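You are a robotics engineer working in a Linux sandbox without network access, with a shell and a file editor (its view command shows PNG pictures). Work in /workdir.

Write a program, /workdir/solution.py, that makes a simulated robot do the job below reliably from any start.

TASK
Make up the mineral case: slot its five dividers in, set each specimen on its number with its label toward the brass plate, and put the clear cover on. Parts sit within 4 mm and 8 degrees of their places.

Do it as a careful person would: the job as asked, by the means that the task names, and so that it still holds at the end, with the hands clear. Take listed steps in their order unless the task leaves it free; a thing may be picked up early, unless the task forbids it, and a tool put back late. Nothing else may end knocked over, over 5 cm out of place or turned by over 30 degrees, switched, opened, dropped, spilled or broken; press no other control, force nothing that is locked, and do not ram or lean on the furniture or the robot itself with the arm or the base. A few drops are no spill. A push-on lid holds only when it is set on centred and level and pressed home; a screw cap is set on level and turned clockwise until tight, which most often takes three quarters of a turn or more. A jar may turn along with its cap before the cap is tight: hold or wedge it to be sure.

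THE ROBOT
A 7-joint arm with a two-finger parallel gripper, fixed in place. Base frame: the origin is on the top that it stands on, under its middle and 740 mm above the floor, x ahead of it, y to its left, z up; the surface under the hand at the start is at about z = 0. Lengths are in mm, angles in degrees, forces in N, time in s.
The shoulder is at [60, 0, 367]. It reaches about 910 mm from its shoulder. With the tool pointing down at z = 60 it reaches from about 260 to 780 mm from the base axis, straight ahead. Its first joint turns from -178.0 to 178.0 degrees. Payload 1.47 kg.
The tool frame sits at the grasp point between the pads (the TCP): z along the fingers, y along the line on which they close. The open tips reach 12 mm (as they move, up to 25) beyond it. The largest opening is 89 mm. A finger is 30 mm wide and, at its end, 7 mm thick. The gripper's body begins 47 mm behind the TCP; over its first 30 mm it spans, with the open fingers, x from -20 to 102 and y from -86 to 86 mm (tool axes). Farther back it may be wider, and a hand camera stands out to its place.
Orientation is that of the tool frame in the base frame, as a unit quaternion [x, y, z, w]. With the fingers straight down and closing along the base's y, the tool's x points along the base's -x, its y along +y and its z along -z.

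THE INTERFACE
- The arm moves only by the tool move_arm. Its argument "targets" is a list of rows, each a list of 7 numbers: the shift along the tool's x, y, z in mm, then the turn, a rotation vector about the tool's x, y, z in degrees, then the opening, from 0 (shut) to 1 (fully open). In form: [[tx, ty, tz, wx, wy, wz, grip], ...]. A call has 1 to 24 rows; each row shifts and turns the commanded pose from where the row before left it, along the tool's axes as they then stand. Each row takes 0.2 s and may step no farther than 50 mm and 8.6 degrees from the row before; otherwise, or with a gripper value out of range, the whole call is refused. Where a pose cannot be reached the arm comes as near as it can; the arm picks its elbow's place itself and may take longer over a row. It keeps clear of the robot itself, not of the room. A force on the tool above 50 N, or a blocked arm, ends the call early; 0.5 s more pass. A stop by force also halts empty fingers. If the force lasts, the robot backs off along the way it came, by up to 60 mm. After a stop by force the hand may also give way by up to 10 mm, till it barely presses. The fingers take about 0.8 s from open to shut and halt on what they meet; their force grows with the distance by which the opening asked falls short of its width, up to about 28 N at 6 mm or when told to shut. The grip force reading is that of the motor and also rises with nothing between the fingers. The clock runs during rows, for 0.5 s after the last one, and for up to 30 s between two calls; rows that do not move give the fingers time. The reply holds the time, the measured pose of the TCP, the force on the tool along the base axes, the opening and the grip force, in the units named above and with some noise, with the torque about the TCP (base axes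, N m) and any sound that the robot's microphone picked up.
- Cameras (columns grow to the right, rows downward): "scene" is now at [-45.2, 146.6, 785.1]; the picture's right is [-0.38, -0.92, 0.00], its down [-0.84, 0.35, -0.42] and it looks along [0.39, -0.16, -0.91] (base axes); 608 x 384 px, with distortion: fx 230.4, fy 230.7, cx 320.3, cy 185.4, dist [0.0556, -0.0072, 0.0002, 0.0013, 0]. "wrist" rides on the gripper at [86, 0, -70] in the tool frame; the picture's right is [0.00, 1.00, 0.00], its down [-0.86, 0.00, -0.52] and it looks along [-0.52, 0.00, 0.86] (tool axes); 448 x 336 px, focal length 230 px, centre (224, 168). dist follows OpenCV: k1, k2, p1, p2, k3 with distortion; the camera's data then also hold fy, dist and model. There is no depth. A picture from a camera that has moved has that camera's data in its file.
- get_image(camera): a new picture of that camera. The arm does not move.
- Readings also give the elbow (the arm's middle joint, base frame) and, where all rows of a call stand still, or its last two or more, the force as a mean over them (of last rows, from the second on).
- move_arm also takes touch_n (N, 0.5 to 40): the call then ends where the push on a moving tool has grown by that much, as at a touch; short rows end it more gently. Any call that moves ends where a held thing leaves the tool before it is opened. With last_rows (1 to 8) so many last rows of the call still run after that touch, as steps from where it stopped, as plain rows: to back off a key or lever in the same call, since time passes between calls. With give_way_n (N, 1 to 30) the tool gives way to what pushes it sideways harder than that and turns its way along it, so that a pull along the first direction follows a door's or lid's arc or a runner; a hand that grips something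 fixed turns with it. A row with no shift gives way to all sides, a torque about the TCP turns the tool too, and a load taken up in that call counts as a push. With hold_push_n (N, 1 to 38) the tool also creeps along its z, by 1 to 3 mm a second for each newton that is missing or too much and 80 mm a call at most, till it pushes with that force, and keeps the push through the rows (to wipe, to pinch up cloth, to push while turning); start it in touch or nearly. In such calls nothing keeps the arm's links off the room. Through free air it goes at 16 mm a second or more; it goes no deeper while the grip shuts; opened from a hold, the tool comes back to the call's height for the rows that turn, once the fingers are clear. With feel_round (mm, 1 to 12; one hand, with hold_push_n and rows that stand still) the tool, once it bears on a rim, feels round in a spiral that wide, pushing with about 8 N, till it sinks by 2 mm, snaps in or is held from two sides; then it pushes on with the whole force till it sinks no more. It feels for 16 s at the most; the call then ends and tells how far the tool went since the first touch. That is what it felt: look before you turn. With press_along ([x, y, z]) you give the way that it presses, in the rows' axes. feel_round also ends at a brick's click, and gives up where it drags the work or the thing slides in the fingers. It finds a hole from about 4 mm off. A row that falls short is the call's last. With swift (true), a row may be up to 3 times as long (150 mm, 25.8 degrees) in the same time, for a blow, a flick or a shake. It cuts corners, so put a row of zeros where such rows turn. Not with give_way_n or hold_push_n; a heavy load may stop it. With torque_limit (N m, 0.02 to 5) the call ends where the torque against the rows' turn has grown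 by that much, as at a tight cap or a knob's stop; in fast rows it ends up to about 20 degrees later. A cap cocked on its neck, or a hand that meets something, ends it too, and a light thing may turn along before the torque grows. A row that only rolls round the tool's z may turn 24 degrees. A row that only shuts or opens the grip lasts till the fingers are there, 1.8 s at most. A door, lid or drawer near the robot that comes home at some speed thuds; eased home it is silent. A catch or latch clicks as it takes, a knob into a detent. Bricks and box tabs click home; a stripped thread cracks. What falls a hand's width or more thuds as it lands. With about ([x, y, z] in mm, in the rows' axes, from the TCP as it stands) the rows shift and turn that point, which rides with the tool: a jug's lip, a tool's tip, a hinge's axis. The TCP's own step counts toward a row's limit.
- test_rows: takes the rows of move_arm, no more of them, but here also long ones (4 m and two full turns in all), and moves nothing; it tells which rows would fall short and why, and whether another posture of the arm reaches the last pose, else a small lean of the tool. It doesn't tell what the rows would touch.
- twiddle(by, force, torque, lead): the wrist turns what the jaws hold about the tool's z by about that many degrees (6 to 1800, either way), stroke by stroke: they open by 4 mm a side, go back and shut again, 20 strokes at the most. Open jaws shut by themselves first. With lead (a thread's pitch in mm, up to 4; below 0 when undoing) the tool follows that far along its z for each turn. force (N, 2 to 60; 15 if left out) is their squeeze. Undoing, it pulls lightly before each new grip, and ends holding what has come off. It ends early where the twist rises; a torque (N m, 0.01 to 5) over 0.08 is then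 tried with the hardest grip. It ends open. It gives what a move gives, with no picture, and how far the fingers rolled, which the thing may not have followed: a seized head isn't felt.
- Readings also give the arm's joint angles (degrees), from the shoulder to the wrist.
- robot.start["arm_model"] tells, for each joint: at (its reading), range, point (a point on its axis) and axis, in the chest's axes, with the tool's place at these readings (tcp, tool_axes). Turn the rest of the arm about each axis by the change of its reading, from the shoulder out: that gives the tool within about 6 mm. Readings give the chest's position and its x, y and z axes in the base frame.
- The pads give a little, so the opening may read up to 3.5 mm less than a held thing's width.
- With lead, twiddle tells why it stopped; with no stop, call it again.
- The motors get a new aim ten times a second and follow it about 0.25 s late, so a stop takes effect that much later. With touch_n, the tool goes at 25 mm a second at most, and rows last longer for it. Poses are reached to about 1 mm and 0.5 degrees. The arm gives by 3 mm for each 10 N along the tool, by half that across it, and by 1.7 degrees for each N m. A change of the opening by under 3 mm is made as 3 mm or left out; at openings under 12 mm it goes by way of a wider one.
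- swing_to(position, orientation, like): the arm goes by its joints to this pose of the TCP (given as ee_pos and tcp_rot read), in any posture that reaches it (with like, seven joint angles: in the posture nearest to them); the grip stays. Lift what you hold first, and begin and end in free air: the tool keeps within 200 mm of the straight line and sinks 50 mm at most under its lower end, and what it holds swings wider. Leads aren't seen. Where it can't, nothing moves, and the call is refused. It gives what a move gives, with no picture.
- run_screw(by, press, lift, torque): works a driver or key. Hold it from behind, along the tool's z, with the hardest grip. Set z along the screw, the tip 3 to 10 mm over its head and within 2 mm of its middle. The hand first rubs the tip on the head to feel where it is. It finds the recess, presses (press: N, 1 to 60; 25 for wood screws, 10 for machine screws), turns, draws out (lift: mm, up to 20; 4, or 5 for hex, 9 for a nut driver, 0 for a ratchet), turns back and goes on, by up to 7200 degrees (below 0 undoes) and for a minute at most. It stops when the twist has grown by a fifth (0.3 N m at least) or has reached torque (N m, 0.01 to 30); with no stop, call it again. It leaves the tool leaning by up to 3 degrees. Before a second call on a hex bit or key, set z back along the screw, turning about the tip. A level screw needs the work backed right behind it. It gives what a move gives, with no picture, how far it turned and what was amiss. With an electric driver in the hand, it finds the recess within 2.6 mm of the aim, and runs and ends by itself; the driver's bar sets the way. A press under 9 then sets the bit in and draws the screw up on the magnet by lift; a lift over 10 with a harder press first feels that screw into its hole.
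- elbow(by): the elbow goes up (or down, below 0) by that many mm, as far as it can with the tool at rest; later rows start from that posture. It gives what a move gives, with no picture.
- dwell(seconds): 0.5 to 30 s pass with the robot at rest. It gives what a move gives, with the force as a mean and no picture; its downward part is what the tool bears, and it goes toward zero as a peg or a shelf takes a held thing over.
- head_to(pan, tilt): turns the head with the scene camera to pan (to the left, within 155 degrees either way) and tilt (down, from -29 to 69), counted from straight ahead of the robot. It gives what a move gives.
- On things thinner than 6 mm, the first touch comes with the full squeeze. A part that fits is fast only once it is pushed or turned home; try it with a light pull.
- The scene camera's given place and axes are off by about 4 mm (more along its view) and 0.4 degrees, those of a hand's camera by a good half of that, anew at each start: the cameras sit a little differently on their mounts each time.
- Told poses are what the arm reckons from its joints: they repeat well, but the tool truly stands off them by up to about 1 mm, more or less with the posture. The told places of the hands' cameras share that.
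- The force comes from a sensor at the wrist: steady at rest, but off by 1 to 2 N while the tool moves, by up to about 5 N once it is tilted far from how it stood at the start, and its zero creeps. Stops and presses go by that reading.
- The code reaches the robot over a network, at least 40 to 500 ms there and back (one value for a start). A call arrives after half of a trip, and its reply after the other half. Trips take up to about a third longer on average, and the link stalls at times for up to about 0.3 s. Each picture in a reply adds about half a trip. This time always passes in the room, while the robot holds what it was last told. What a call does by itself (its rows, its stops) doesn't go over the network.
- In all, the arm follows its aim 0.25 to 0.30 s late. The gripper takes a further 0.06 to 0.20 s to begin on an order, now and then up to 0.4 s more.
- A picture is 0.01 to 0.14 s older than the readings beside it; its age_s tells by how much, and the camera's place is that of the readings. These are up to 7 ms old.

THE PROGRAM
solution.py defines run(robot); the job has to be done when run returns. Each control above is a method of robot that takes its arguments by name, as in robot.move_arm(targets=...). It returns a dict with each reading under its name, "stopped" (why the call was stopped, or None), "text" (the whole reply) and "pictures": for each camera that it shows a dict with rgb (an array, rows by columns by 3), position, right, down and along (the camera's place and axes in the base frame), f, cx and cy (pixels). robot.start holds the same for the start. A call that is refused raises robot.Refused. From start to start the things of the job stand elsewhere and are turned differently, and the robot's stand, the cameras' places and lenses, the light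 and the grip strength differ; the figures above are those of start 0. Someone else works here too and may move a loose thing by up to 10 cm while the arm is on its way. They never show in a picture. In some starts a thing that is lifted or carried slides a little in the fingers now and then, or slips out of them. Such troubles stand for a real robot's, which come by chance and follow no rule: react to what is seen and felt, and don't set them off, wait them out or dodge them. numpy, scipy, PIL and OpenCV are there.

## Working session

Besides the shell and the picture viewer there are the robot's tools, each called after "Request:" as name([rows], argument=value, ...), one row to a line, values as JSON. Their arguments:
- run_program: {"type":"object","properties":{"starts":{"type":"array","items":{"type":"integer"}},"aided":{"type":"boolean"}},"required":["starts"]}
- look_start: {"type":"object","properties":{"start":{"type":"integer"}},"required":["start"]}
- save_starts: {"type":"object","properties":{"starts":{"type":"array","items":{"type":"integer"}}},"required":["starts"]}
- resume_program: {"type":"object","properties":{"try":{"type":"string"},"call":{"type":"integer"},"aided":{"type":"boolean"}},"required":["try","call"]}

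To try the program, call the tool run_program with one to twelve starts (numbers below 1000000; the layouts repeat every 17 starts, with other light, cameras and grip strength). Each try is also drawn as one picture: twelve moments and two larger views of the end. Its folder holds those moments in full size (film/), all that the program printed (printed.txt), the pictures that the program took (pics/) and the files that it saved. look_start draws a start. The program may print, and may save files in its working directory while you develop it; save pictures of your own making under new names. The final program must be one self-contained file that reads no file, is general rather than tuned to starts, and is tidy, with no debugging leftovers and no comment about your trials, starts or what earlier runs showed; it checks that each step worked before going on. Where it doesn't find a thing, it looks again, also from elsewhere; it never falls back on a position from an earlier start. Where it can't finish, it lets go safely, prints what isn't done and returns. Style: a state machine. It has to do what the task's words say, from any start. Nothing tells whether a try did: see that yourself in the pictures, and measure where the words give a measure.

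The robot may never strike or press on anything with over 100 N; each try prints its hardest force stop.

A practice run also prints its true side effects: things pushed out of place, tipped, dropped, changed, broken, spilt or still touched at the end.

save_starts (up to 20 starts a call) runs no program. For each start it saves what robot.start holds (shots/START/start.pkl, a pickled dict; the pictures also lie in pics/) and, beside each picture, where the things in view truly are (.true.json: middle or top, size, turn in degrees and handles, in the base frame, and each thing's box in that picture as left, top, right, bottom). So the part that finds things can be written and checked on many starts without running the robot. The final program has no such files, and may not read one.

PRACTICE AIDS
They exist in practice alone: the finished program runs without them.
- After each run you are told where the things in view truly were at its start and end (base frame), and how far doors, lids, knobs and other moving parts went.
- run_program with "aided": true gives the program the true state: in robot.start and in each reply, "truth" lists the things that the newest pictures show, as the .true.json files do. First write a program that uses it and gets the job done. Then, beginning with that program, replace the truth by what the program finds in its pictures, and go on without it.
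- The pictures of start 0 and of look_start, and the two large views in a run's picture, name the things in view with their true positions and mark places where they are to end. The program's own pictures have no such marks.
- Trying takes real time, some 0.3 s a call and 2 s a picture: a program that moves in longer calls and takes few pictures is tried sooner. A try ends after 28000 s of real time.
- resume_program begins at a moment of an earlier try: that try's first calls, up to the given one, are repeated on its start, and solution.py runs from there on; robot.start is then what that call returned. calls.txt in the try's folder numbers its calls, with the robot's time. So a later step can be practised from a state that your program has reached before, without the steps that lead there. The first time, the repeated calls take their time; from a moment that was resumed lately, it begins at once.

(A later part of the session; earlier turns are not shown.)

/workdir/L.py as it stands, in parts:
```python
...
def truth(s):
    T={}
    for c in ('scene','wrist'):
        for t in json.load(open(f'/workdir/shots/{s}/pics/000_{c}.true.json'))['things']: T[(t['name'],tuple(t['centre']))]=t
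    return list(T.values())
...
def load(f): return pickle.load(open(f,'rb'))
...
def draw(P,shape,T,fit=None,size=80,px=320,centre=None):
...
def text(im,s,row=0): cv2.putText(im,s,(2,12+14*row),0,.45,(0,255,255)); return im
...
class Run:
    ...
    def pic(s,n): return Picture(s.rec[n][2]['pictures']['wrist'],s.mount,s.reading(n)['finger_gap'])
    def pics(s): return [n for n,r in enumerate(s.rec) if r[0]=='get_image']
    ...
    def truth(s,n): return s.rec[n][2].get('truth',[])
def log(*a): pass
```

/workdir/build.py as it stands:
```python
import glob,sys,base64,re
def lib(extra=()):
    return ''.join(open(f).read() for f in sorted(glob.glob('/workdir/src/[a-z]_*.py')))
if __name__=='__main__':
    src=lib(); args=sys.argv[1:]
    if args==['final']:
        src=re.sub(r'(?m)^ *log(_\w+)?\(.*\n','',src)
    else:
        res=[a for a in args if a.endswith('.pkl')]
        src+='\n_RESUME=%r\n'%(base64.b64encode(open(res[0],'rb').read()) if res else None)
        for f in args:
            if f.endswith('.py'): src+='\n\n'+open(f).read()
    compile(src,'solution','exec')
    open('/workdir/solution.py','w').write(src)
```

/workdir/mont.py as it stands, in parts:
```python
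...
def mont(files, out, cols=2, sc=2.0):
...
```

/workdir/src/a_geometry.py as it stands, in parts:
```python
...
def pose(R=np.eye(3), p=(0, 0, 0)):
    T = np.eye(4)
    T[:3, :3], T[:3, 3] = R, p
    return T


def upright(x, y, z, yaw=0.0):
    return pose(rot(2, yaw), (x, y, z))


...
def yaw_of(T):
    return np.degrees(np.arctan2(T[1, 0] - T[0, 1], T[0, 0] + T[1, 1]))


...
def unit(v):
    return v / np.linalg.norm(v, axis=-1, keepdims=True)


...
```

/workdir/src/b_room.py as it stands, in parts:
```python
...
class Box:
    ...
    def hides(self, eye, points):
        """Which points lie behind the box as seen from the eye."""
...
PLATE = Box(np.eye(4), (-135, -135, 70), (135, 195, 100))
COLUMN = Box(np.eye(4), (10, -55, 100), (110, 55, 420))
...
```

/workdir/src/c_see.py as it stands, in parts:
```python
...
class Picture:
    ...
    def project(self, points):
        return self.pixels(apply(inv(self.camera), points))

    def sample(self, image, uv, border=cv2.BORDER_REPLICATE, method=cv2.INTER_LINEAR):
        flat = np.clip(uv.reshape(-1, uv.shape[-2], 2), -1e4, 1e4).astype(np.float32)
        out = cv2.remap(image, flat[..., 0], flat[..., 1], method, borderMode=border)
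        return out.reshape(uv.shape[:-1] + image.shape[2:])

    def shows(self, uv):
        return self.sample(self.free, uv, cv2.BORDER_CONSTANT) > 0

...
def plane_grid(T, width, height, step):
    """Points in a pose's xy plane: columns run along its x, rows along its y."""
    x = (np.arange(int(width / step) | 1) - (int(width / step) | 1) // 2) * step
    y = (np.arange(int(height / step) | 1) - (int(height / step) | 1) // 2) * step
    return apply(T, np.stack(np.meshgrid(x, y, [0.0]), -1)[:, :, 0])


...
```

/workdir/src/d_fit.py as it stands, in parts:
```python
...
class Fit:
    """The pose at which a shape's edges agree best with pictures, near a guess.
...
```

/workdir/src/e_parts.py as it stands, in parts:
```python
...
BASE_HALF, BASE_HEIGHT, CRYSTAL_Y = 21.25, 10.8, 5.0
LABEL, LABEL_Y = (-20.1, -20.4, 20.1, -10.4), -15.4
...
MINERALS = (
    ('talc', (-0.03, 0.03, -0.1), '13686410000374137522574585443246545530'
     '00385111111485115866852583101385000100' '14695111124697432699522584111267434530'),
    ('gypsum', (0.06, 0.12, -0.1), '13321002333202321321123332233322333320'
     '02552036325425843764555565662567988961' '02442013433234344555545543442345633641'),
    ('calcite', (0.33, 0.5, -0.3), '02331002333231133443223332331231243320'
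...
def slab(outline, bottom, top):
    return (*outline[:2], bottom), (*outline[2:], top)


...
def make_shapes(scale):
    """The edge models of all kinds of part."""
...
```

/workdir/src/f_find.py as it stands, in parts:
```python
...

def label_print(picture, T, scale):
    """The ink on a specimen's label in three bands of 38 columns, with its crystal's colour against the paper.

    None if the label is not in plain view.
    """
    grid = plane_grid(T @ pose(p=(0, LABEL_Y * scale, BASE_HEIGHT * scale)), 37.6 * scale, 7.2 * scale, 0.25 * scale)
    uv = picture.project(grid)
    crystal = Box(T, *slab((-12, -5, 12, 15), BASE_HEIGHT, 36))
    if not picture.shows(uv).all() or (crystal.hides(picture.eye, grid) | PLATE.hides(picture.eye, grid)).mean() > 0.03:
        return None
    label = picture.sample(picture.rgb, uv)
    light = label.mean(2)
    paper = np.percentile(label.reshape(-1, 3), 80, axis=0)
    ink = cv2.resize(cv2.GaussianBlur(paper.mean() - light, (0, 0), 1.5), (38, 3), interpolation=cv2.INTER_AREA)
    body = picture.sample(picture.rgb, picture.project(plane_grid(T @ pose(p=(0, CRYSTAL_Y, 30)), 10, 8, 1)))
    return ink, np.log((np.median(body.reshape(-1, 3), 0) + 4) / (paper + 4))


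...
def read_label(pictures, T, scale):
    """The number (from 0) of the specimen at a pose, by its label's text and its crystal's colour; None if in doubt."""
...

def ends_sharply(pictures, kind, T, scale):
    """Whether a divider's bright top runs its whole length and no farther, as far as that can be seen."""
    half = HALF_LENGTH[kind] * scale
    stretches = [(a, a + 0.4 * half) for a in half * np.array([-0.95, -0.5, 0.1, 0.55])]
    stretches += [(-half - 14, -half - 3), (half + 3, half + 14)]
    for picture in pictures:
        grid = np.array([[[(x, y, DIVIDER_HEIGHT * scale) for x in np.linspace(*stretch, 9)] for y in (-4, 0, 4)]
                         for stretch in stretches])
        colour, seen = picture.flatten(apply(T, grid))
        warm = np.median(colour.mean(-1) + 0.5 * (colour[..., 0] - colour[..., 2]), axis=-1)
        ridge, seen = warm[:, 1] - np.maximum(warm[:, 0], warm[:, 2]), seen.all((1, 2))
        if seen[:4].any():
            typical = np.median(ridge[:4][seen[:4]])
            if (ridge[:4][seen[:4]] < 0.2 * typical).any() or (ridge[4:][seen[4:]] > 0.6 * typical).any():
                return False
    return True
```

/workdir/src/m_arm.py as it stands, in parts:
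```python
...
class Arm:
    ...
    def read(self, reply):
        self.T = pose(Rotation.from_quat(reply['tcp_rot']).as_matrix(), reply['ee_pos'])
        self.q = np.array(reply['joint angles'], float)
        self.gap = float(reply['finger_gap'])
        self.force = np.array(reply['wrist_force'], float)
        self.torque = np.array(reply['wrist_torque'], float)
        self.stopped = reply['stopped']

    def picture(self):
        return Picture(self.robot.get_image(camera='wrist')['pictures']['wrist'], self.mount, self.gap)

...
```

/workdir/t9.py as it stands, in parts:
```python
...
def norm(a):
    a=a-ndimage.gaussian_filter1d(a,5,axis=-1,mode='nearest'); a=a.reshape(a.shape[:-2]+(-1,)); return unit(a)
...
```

View /workdir/start0/pics/000_scene.png

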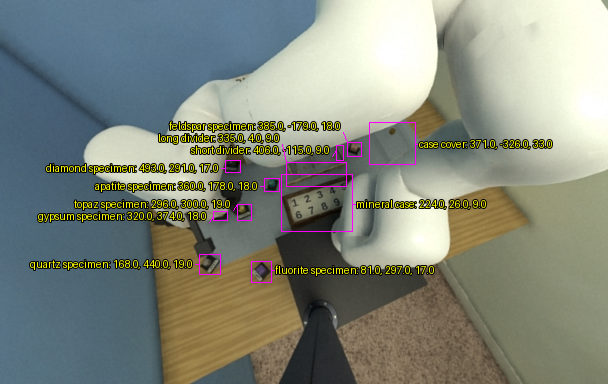

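```bash
cd /workdir && head -40 runs/016_start39/log.txt | cut -c1-200; echo; head -30 runs/015_start37/log.txt | cut -c1-200; grep -n "" runs/016_start39/trace.txt | sed -n 1,5p | cut -c1-200
```

```text
[0] STATE survey_room 
[6] STATE survey_case 
[14] cal [-2.1  1.5 -3. ] [ 325.8 -161.9   -0.9] -44.89 0.9932
[14] STATE survey_parts 
[31] rejected specimen [156.1 -41.   -0.9]
[57] overview 470 [ 273.4 -498.8    9.9] ['specimen']
[59] overview 470 [405.9 429.    9.9] ['specimen']
[63] overview 470 [ 872.  -364.4    9.9] ['specimen']
[66] overview 470 [-95.6 213.5   9.9] ['specimen']
[71] rejected specimen [110.1 166.6  -0.9]
[73] rejected specimen [ 13.1 166.6  -0.9]
[73] rejected specimen [-203.6  168.8   -0.9]
[73] overview 470 [-170.2  144.     9.9] ['specimen']
[73] overview 470 [  29.3 -179.4    9.9] ['specimen']
[77] overview 470 [ 824.6 -135.2    9.9] ['specimen']
[79] rejected specimen [ 708.  -145.8   -0.9]
[79] overview 470 [141.6 171.9   9.9] ['specimen']
[82] overview 470 [ 348.4 -734.6    9.9] ['specimen']
[86] overview 330 [ 477.6 -372.8    9.9] ['specimen']
[88] overview 330 [318.7  -0.9   9.9] ['specimen']
[98] rejected specimen [156.7 -40.5  -0.9]
[98] overview 330 [ 796.  -317.4    9.9] ['specimen']
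[100] overview 330 [365.4 380.5   9.9] ['specimen']
[103] overview 330 [ 187.9 -246.     9.9] ['specimen']
[109] rejected specimen [148.8 -32.5  -0.9]
[109] overview 330 [ 384.9 -641.5    9.9] ['specimen']
[111] overview 330 [140.1 288.5   9.9] ['specimen']
[114] overview 330 [ 536.3 -125.1    9.9] ['specimen']
[116] overview 330 [ 644.2 -528.5    9.9] ['specimen']
[118] overview 330 [ 235.4 -475.3    9.9] ['specimen']
[120] overview 330 [-112.7  203.     9.9] ['specimen']
[126] overview 330 [-170.2  144.     9.9] ['specimen']
[126] overview 330 [  29.3 -179.4    9.9] ['specimen']
[130] overview 330 [196.6 158.8   9.9] ['specimen']
[132] overview 330 [432.4 233.8   9.9] ['specimen']
[134] overview 330 [ 684.4 -174.7    9.9] ['specimen']
[137] overview 330 [ 76.  201.9   9.9] ['specimen']
[140] overview 330 [-40.6 200.5   9.9] ['specimen']
[142] overview 330 [139.   99.8   9.9] ['specimen']
[144] overview 330 [-145.2   65.4    9.9] ['specimen']

[0] STATE survey_room 
[7] STATE survey_case 
[15] cal [-0.5  1.4 -6.1] [272.5 137.3  -5.4] -101.24 0.9970
[15] STATE survey_parts 
[40] rejected specimen [  63.5 -150.5   -5.4]
[58] overview 470 [168.3 623.7   6.6] ['specimen']
[60] overview 470 [ 526.1 -362.     6.6] ['specimen']
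[63] overview 470 [733.9 493.4   6.6] ['specimen']
[66] overview 470 [ 75.4 275.9   6.6] ['specimen']
[68] overview 470 [ -69.  -265.2    6.6] ['specimen']
[71] overview 470 [ -92.2 -196.9    6.6] ['specimen']
[73] overview 470 [  25.1 -145.4    6.6] ['specimen']
[77] overview 470 [ 54.8 198.6   6.6] ['specimen']
[80] overview 330 [432.4 449.7   6.6] ['specimen']
[82] overview 330 [ 348.4 -252.4    6.6] ['specimen']
[86] STATE feel_table 
[92] felt -6.08 seen -5.41 [0.3 0.2 0.2] 17.60
[93] cal [-0.5  1.3 -5.4] [272.5 137.3  -6.1] -101.23 0.9969
[93]   a long divider [367.2 112.1  -6.1] -102.30 1 [ 0.2  1.1 -0.1 -0.3  0.   0. ]
[93]   specimen 9 (corundum) [522.2 217.6  -6.1] 18.80 1 [ 0.2  0.6  0.9 -0.2  0.   0. ]
[93]   specimen 10 (diamond) [491.5 429.8  -6.1] 105.40 1 [-0.5  0.8  0.9  0.4  0.   0. ]
[93]   specimen 8 (topaz) [349.  457.1  -6.1] 95.00 1 [-0.   0.1  0.9 -0.   0.   0. ]
[93]   specimen 5 (apatite) [270.9 383.5  -6.1] -3.90 1 [-0.1 -0.5  0.4  0.1  0.   0. ]
[93]   specimen 7 (quartz) [164.7 348.7  -6.1] -10.70 1 [-0.3 -0.3  0.4  0.3  0.   0. ]
[93]   specimen 6 (feldspar) [249.2 -56.6  -6.1] -115.70 1 [0.2 0.4 0.4 0.3 0.  0. ]
[93]   specimen 1 (talc) [323.6 -93.   -6.1] 119.30 1 [0.6 1.  0.4 0.3 0.  0. ]
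[93]   specimen 4 (fluorite) [543.5 291.9  -6.1] 113.30 1 [ 0.5 -0.1  0.9  0.3  0.   0. ]
[93]   specimen 2 (gypsum) [507.2 583.3  -6.1] 154.90 1 [ 0.2  0.3  0.4 -0.1  0.   0. ]
[93]   the cover [ 369.3 -296.4   -6.1] -112.80 2 [0.3 0.6 0.9 0.2 0.  0. ]
[93]   a short divider [424.4 -62.3  -6.1] -13.10 1 [-0.6  0.7 -0.1 -0.1  0.   0. ]
1:1 swing_to 3.8 [395.2, -142.3, 366.1] q [-27, -8, -7, 119, 17, 87, -138] F [-0.5, -0.2, 0.4] [0.02, -0.08, -0.02] gap 88.8 0.1  
2:2 get_image taken
3:3 swing_to 7.5 [262.8, 184.0, 366.1] q [35, -22, -3, 132, 11, 92, -150] F [-0.8, -0.4, -0.3] [0.08, -0.08, -0.03] gap 88.8 0.1  
4:4 get_image taken
5:5 swing_to 11.8 [521.4, -363.3, 366.6] q [-31, 6, -10, 112, 15, 40, -30] F [-0.1, 0.2, 0.0] [-0.04, 0.01, -0.04] gap 88.8 0.1  
```

View /workdir/runs/015_start35/film.png

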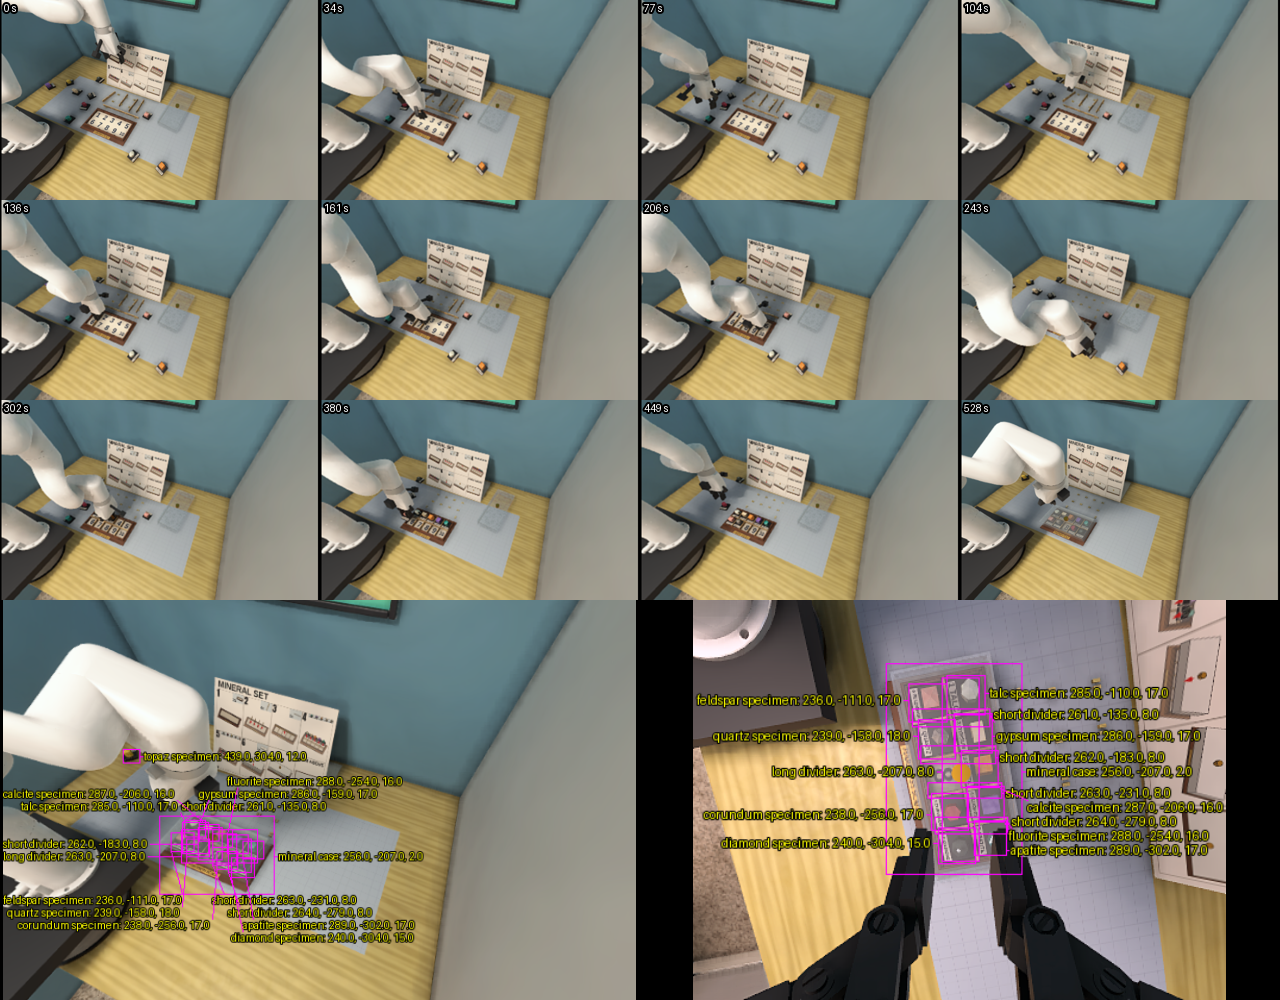

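```bash
cd /workdir && cat mont.py && cat > x.py <<'E'
from L import *
ims=[]
for d,rng,xy in (('016_start39',list(range(20,32))+list(range(89,110)),(156.5,-41)),('015_start37',list(range(32,41))+list(range(82,86)),(63.5,-150.5))):
    R=Run(d); sh=make_shapes(R.st['scale']); z=R.st['case'][2,3]
    T=[p for p in R.st['parts'] if np.hypot(*(p[2][:2,3]-xy))<15][0]; print(T[1],T[2][:3,3],yaw_of(T[2]))
    for n in rng:
        if R.rec[n][0]!='get_image': continue
        P=R.pic(n); c=P.project(T[2][:3,3][None])[0]
        if np.linalg.norm(c-(224,145))>70: continue
        f=Fit(sh['specimen'],T[2],[P],(1,1,.25,0,0,2),hiders=(PLATE,COLUMN))
        print(d,n,'q',f.quality,f.count,f.move,'label',read_label([P],f.T,R.st['scale']),label_print(P,f.T,1) is None, P.eye)
        ims.append(text(draw(P,sh['specimen'],f.T,f,100,300),str(n)))
mont(ims,'view/a.png',4)
E
python3 x.py
```

```text
import sys, cv2, numpy as np
def mont(files, out, cols=2, sc=2.0):
    ims=[cv2.imread(f) if isinstance(f,str) else f for f in files]
    ims=[cv2.resize(i,None,fx=sc,fy=sc,interpolation=cv2.INTER_CUBIC) for i in ims]
    h=max(i.shape[0] for i in ims); w=max(i.shape[1] for i in ims)
    rows=(len(ims)+cols-1)//cols
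    M=np.zeros((rows*h,cols*w,3),np.uint8)
    for k,i in enumerate(ims):
        M[k//cols*h:k//cols*h+i.shape[0],k%cols*w:k%cols*w+i.shape[1]]=i
    cv2.imwrite(out,M)
if __name__=='__main__':
    mont(sys.argv[4:],sys.argv[1],int(sys.argv[2]),float(sys.argv[3]))
7 [156.98 -40.54  -0.89] -153.957108623252
016_start39 25 q 0.5177124246617876 60 [-0.15 -0.69 -0.03 -0.    0.    0.28] label None True [212.95 -88.82 229.37]
016_start39 27 q 0.5483672242943078 51 [ 0.14 -0.71 -0.05 -0.    0.    0.36] label None True [210.25 -91.53 229.37]
016_start39 29 q 0.5536722730595846 51 [-0.06 -0.61  0.   -0.   -0.    0.68] label None True [210.46 -91.53 229.27]
016_start39 31 q 0.5609494263168775 51 [ 0.   -0.94 -0.05 -0.    0.    0.7 ] label None True [210.56 -90.33 229.17]
016_start39 92 q 0.4935404766894049 60 [-0.11 -0.66 -0.01  0.    0.    0.06] label None True [213.43 -88.01 228.78]
016_start39 94 q 0.5444465880872729 51 [ 0.26 -1.04 -0.07  0.    0.    0.48] label None True [209.54 -91.42 228.89]
016_start39 96 q 0.556937748827451 51 [ 0.3  -1.03 -0.08  0.    0.    0.45] label None True [209.64 -91.32 228.88]
016_start39 98 q 0.5527314227567974 51 [ 0.3  -1.05 -0.08  0.    0.    0.5 ] label None True [209.64 -91.32 228.89]
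016_start39 109 q 0.5126410686342883 60 [-0.15 -0.69  0.01 -0.    0.    0.32] label None True [214.54 -84.52 228.87]
2 [  63.55 -150.92   -6.05] 77.80736383713845
015_start37 33 q 0.533377197196079 60 [ 0.1   0.69 -0.02 -0.    0.    0.72] label None False [ 131.03 -203.84  228.23]
015_start37 36 q 0.6733282810483273 58 [ 0.65  1.71  0.16 -0.   -0.    0.34] label 2 False [ 196.54 -312.05  123.37]
015_start37 38 q 0.6699946134674305 58 [ 0.68  1.71  0.17 -0.   -0.    0.37] label 2 False [ 196.54 -312.25  123.47]
015_start37 40 q 0.6727245610766738 58 [ 0.72  1.74  0.17 -0.   -0.    0.35] label 2 False [ 196.54 -312.25  123.47]
```

View /workdir/view/a.png

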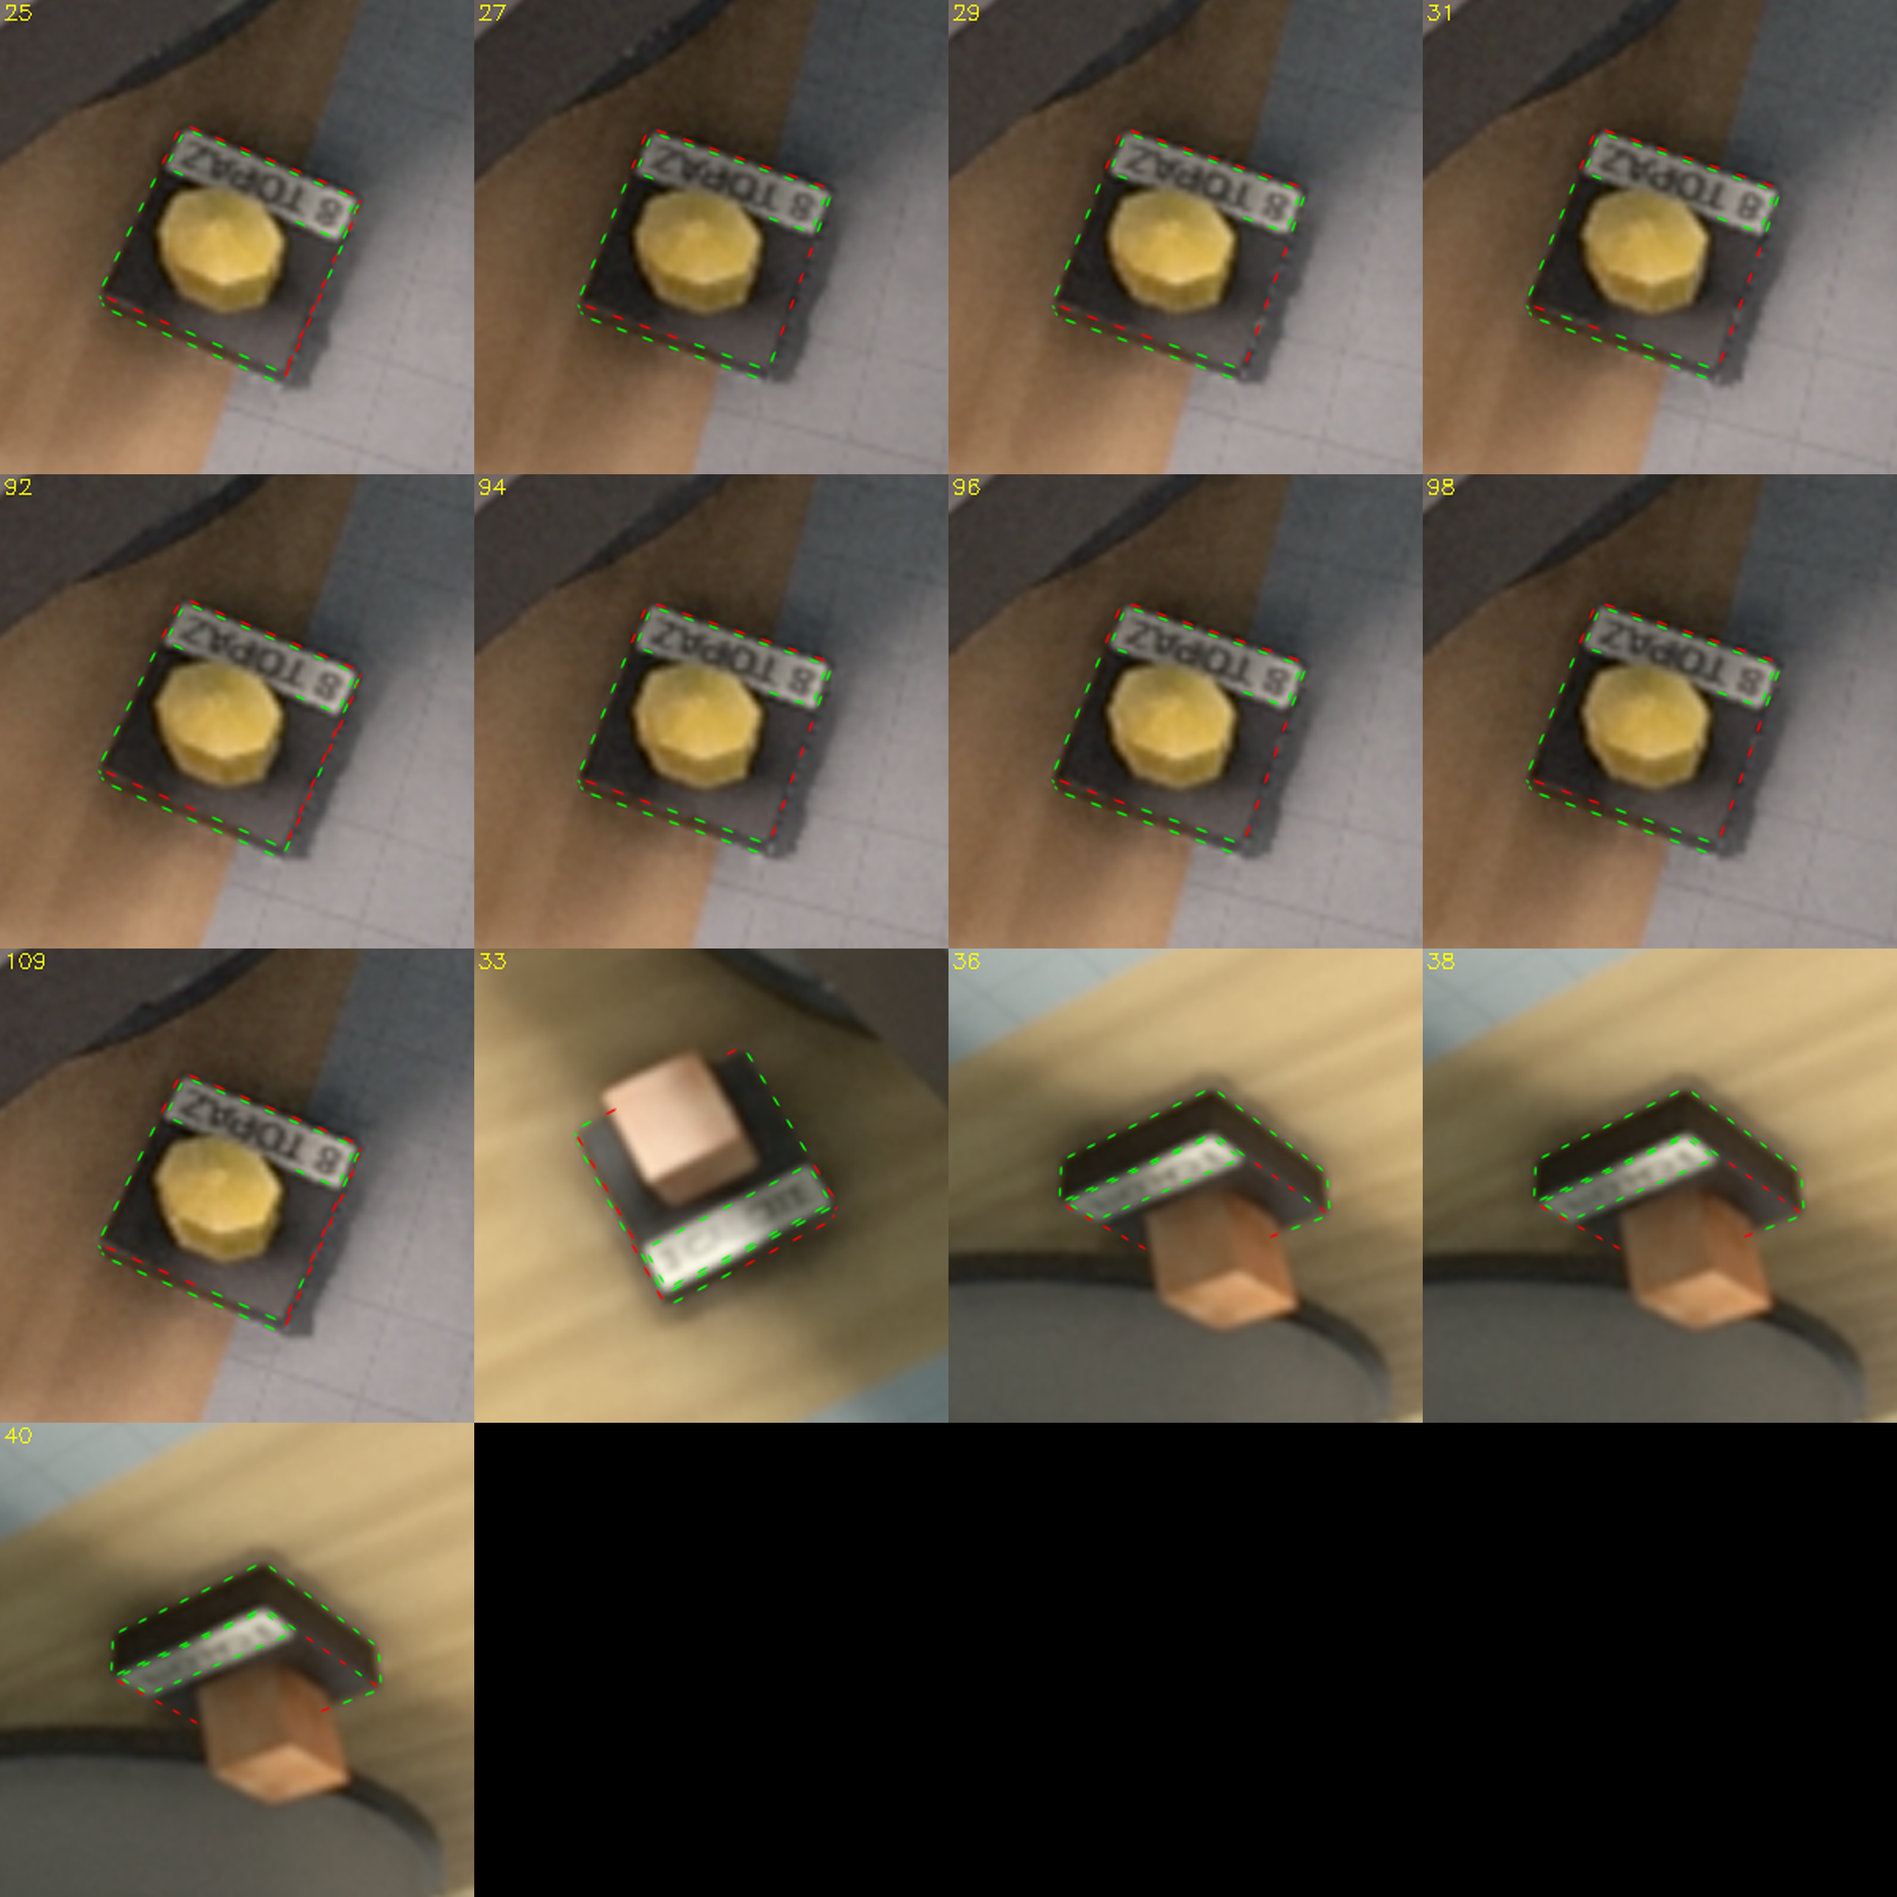

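```bash
cd /workdir && cat t9.py t8.py | head -60; python3 - <<'E'
import pickle
L=pickle.load(open('/workdir/labels.pkl','rb')); print(type(L),len(L)); 
E
python3 - <<'E'
import pickle
r=pickle.load(open('/workdir/runs/016_start35/rec.pkl','rb'))
for n,k,o in r:
    if n=='get_image' and len(o['truth'])>5:
        for t in o['truth'][:3]: print(t)
        break
E
```

```text
from L import *
names='talc gypsum calcite fluorite apatite feldspar quartz topaz corundum diamond'.split()
data=load('labels.pkl')
def norm(a):
    a=a-ndimage.gaussian_filter1d(a,5,axis=-1,mode='nearest'); a=a.reshape(a.shape[:-2]+(-1,)); return unit(a)
T=np.array([np.mean([d[3]/d[3].std() for d in data if d[0]==k and d[1]<230 and d[2]<40],0) for k in range(10)])
Q=np.array([np.rint(9*(t-t.min())/np.ptp(t)) for t in T]); N=norm(Q)
def chroma(c): return np.stack([c[...,0]-c[...,1],c[...,1]-c[...,2],c.mean(-1)],-1)
for k in range(10):
    c=chroma(np.array([d[4] for d in data if d[0]==k and d[2]<45])); print(names[k],len(c),np.median(c,0),c.std(0))
for lo,hi in ((0,200),(200,270),(270,350),(350,450),(450,700)):
    m=[];s=[]
    for d in data:
        if lo<=d[1]<hi and d[2]<50:
            c=N@norm(d[3]); m.append(c[d[0]]-np.delete(c,d[0]).max()); s.append(c[d[0]])
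    print(lo,hi,len(m),'margin',np.percentile(m,[0,2,10,50]),'corr',np.percentile(s,[0,2,10,50]))
print((N@N.T-np.eye(10)).max(1))
for k in range(10): print(names[k],[''.join(str(int(v)) for v in r) for r in Q[k]])
pickle.dump(Q,open('Q.pkl','wb'))
from L import *
SH=make_shapes(1); names='talc gypsum calcite fluorite apatite feldspar quartz topaz corundum diamond'.split()
data=[]
for f,(M,C,s,corr) in cal().items():
    D=load(f)
    for p in D['pics']:
        P=Picture(p['pic'],M,p['gap'])
        for t in p['truth']:
            if 'specimen' not in t['name']: continue
            X=upright(*t['centre'][:2],C[2,3]-FLOOR,t['yaw']); F=Fit(SH['specimen'],X,[P],(1,1,0,0,0,1))
            if F.quality<.4: continue
            r=label_print(P,F.T,1); e=P.eye-X[:3,3]
            if r: data.append((names.index(t['name'].split()[0]),np.linalg.norm(e),np.degrees(np.arccos(e[2]/np.linalg.norm(e))),r[0],r[1],name(f)))
pickle.dump(data,open('labels.pkl','wb')); print(len(data))
<class 'list'> 522
{'name': 'mineral case', 'centre': [257.0, -208.0, 2.0], 'size': [273.0, 141.0, 19.0], 'yaw': -89.0, 'tilt': 0, 'foot_top_z': [-7.0, 12.0]}
{'name': 'short divider', 'centre': [420.0, -83.0, 2.0], 'size': [99.0, 3.0, 18.0], 'yaw': -15.0, 'tilt': 0, 'foot_top_z': [-7.0, 11.0]}
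{'name': 'short divider', 'centre': [432.0, -183.0, 2.0], 'size': [99.0, 3.0, 18.0], 'yaw': 1.0, 'tilt': 0, 'foot_top_z': [-7.0, 11.0]}
```

```bash
cd /workdir && python3 - <<'E'
s=open('src/f_find.py').read()
a=s.index('def label_print'); b=s.index('def ends_sharply')
s=s[:a]+'''def likeness(picture, T, scale):
    """How like each mineral the specimen at a pose looks, by its label's text and its crystal's colour."""
    grid = plane_grid(T @ pose(p=(0, LABEL_Y * scale, BASE_HEIGHT * scale)), 37.6 * scale, 7.2 * scale, 0.25 * scale)
    uv = picture.project(grid)
    crystal = Box(T, *slab((-11, -4, 11, 14), BASE_HEIGHT, 34))
    seen = picture.shows(uv) & ~crystal.hides(picture.eye, grid) & ~PLATE.hides(picture.eye, grid)
    if seen.mean() < 0.6:
        return np.zeros(len(MINERALS))
    label = picture.sample(picture.rgb, uv)
    light = cv2.GaussianBlur(label.mean(2), (0, 0), 1.5)
    lit = cv2.GaussianBlur(cv2.morphologyEx(light, cv2.MORPH_CLOSE, np.ones((29, 17))), (0, 0), 4)
    ink, weight = (cv2.resize(np.float32(image), (38, 3), interpolation=cv2.INTER_AREA) for image in (-light / (lit + 4), seen))
    prints = np.concatenate([ink[None], np.array([list(text) for _, _, text in MINERALS], float).reshape(-1, 3, 38)])
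    weight = (weight > 0.9) + 1e-6
    trend = ndimage.gaussian_filter1d(prints * weight, 5, mode='nearest') / ndimage.gaussian_filter1d(weight, 5, mode='nearest')
    prints = unit(((prints - trend) * weight).reshape(len(prints), -1) + 1e-9)
    body = picture.sample(picture.rgb, picture.project(plane_grid(T @ pose(p=(0, CRYSTAL_Y, 30)), 10, 8, 1)))
    red, green, blue = np.log((np.median(body.reshape(-1, 3), 0) + 4) / (np.percentile(label[seen], 80, axis=0) + 4))
    off = (np.array([red - green, green - blue, (red + green + blue) / 3]) - [tint for _, tint, _ in MINERALS]) / (0.12, 0.12, 0.5)
    return prints[1:] @ prints[0] * seen.mean() ** 0.5 - 0.06 * np.minimum(np.linalg.norm(off, axis=1), 5)


def read_label(pictures, T, scale, among=range(len(MINERALS))):
    """The number (from 0) of the specimen at a pose, out of those that it may be; None if in doubt."""
    among = list(among)
    scores = max((likeness(picture, T, scale)[among] for picture in pictures), key=np.max)
    second, best = np.sort(np.r_[0.2, scores])[-2:]
    return among[np.argmax(scores)] if best > 0.42 and best - second > 0.17 else None


'''+s[b:]
open('src/f_find.py','w').write(s)
E
cat > t15.py <<'E'
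from L import *
names=[m[0] for m in MINERALS]; rows=[]
for d in ('015_start35','015_start37','016_start35','016_start39'):
    R=Run(d); sh=make_shapes(R.st['scale']); z=R.st['case'][2,3]
    for n in R.pics()[:110]:
        P=R.pic(n)
        for t in R.truth(n):
            if 'specimen' not in t['name'] or abs(t['foot_top_z'][0]-z)>2: continue
            X=upright(*t['centre'][:2],z,t['yaw']); e=P.eye-X[:3,3]
            if np.linalg.norm(e)>400: continue
            F=Fit(sh['specimen'],X,[P],(1,1,0,0,0,1),hiders=(PLATE,))
            if F.quality<.4 or F.count<14: continue
            k=names.index(t['name'].split()[0]); c=likeness(P,F.T,R.st['scale']); r=read_label([P],F.T,R.st['scale'])
            rows.append((np.linalg.norm(e),np.degrees(np.arccos(e[2]/np.linalg.norm(e))),c[k],c[k]-np.delete(c,k).max(),0 if r is None else 1 if r==k else -1,c.any()))
            if rows[-1][4]<0 or (d=='016_start39' and k==7 and n<32) or (d=='015_start37' and k==2 and 32<n<41): print(d,n,names[k],r,c)
rows=np.array(rows)
for lo,hi in ((0,200),(200,270),(270,400)):
  for a0,a1 in ((0,25),(25,45),(45,90)):
    m=rows[(rows[:,0]>=lo)&(rows[:,0]<hi)&(rows[:,1]>=a0)&(rows[:,1]<a1)&(rows[:,5]>0)]
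    if len(m): print(lo,hi,a0,a1,len(m),'corr',np.percentile(m[:,2],[0,5,50]),'margin',np.percentile(m[:,3],[0,5,50]),'read',(m[:,4]==1).mean(),'wrong',(m[:,4]<0).sum())
E
python3 t15.py
```

```text
015_start37 33 calcite None [-0.09  0.39  0.46  0.07  0.18  0.4   0.2   0.03 -0.04  0.05]
015_start37 36 calcite 2 [-0.07  0.19  0.59 -0.06  0.03 -0.02 -0.01  0.14 -0.17 -0.19]
015_start37 38 calcite 2 [-0.05  0.24  0.62 -0.02  0.08  0.01  0.01  0.11 -0.13 -0.16]
015_start37 40 calcite 2 [-0.03  0.24  0.61 -0.05  0.08  0.03  0.04  0.14 -0.17 -0.19]
016_start39 12 topaz None [0. 0. 0. 0. 0. 0. 0. 0. 0. 0.]
016_start39 14 topaz None [0. 0. 0. 0. 0. 0. 0. 0. 0. 0.]
016_start39 16 topaz None [0. 0. 0. 0. 0. 0. 0. 0. 0. 0.]
016_start39 20 topaz 7 [-0.16 -0.19 -0.04 -0.25 -0.23 -0.13 -0.21  0.78 -0.34 -0.11]
016_start39 22 topaz 7 [-0.36 -0.17 -0.02 -0.23 -0.21 -0.09 -0.24  0.7  -0.22 -0.21]
016_start39 25 topaz 7 [-0.09  0.01  0.07 -0.14 -0.    0.03 -0.01  0.82 -0.2  -0.09]
016_start39 27 topaz 7 [-0.13 -0.    0.01 -0.15  0.    0.02 -0.03  0.77 -0.16 -0.07]
016_start39 29 topaz 7 [-0.16  0.02  0.04 -0.15 -0.02  0.04 -0.01  0.79 -0.17 -0.13]
016_start39 31 topaz 7 [-0.08  0.    0.05 -0.17 -0.02  0.03 -0.03  0.8  -0.18 -0.06]
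0 200 0 25 26 corr [0.62 0.69 0.88] margin [0.41 0.46 0.69] read 1.0 wrong 0
0 200 25 45 25 corr [0.37 0.43 0.75] margin [0.05 0.34 0.52] read 0.96 wrong 0
0 200 45 90 16 corr [-0.51  0.05  0.6 ] margin [0.   0.16 0.47] read 0.8125 wrong 0
200 270 0 25 48 corr [0.44 0.52 0.81] margin [0.06 0.33 0.69] read 0.9791666666666666 wrong 0
200 270 25 45 79 corr [0.35 0.41 0.75] margin [0.17 0.26 0.52] read 0.9367088607594937 wrong 0
200 270 45 90 45 corr [0.08 0.37 0.62] margin [0.03 0.21 0.43] read 0.9111111111111111 wrong 0
270 400 0 25 21 corr [0.42 0.47 0.7 ] margin [0.05 0.13 0.45] read 0.9047619047619048 wrong 0
270 400 25 45 60 corr [0.25 0.42 0.71] margin [0.17 0.21 0.55] read 0.9166666666666666 wrong 0
270 400 45 90 88 corr [-0.39 -0.15  0.49] margin [-0.18 -0.02  0.31] read 0.5909090909090909 wrong 0
```

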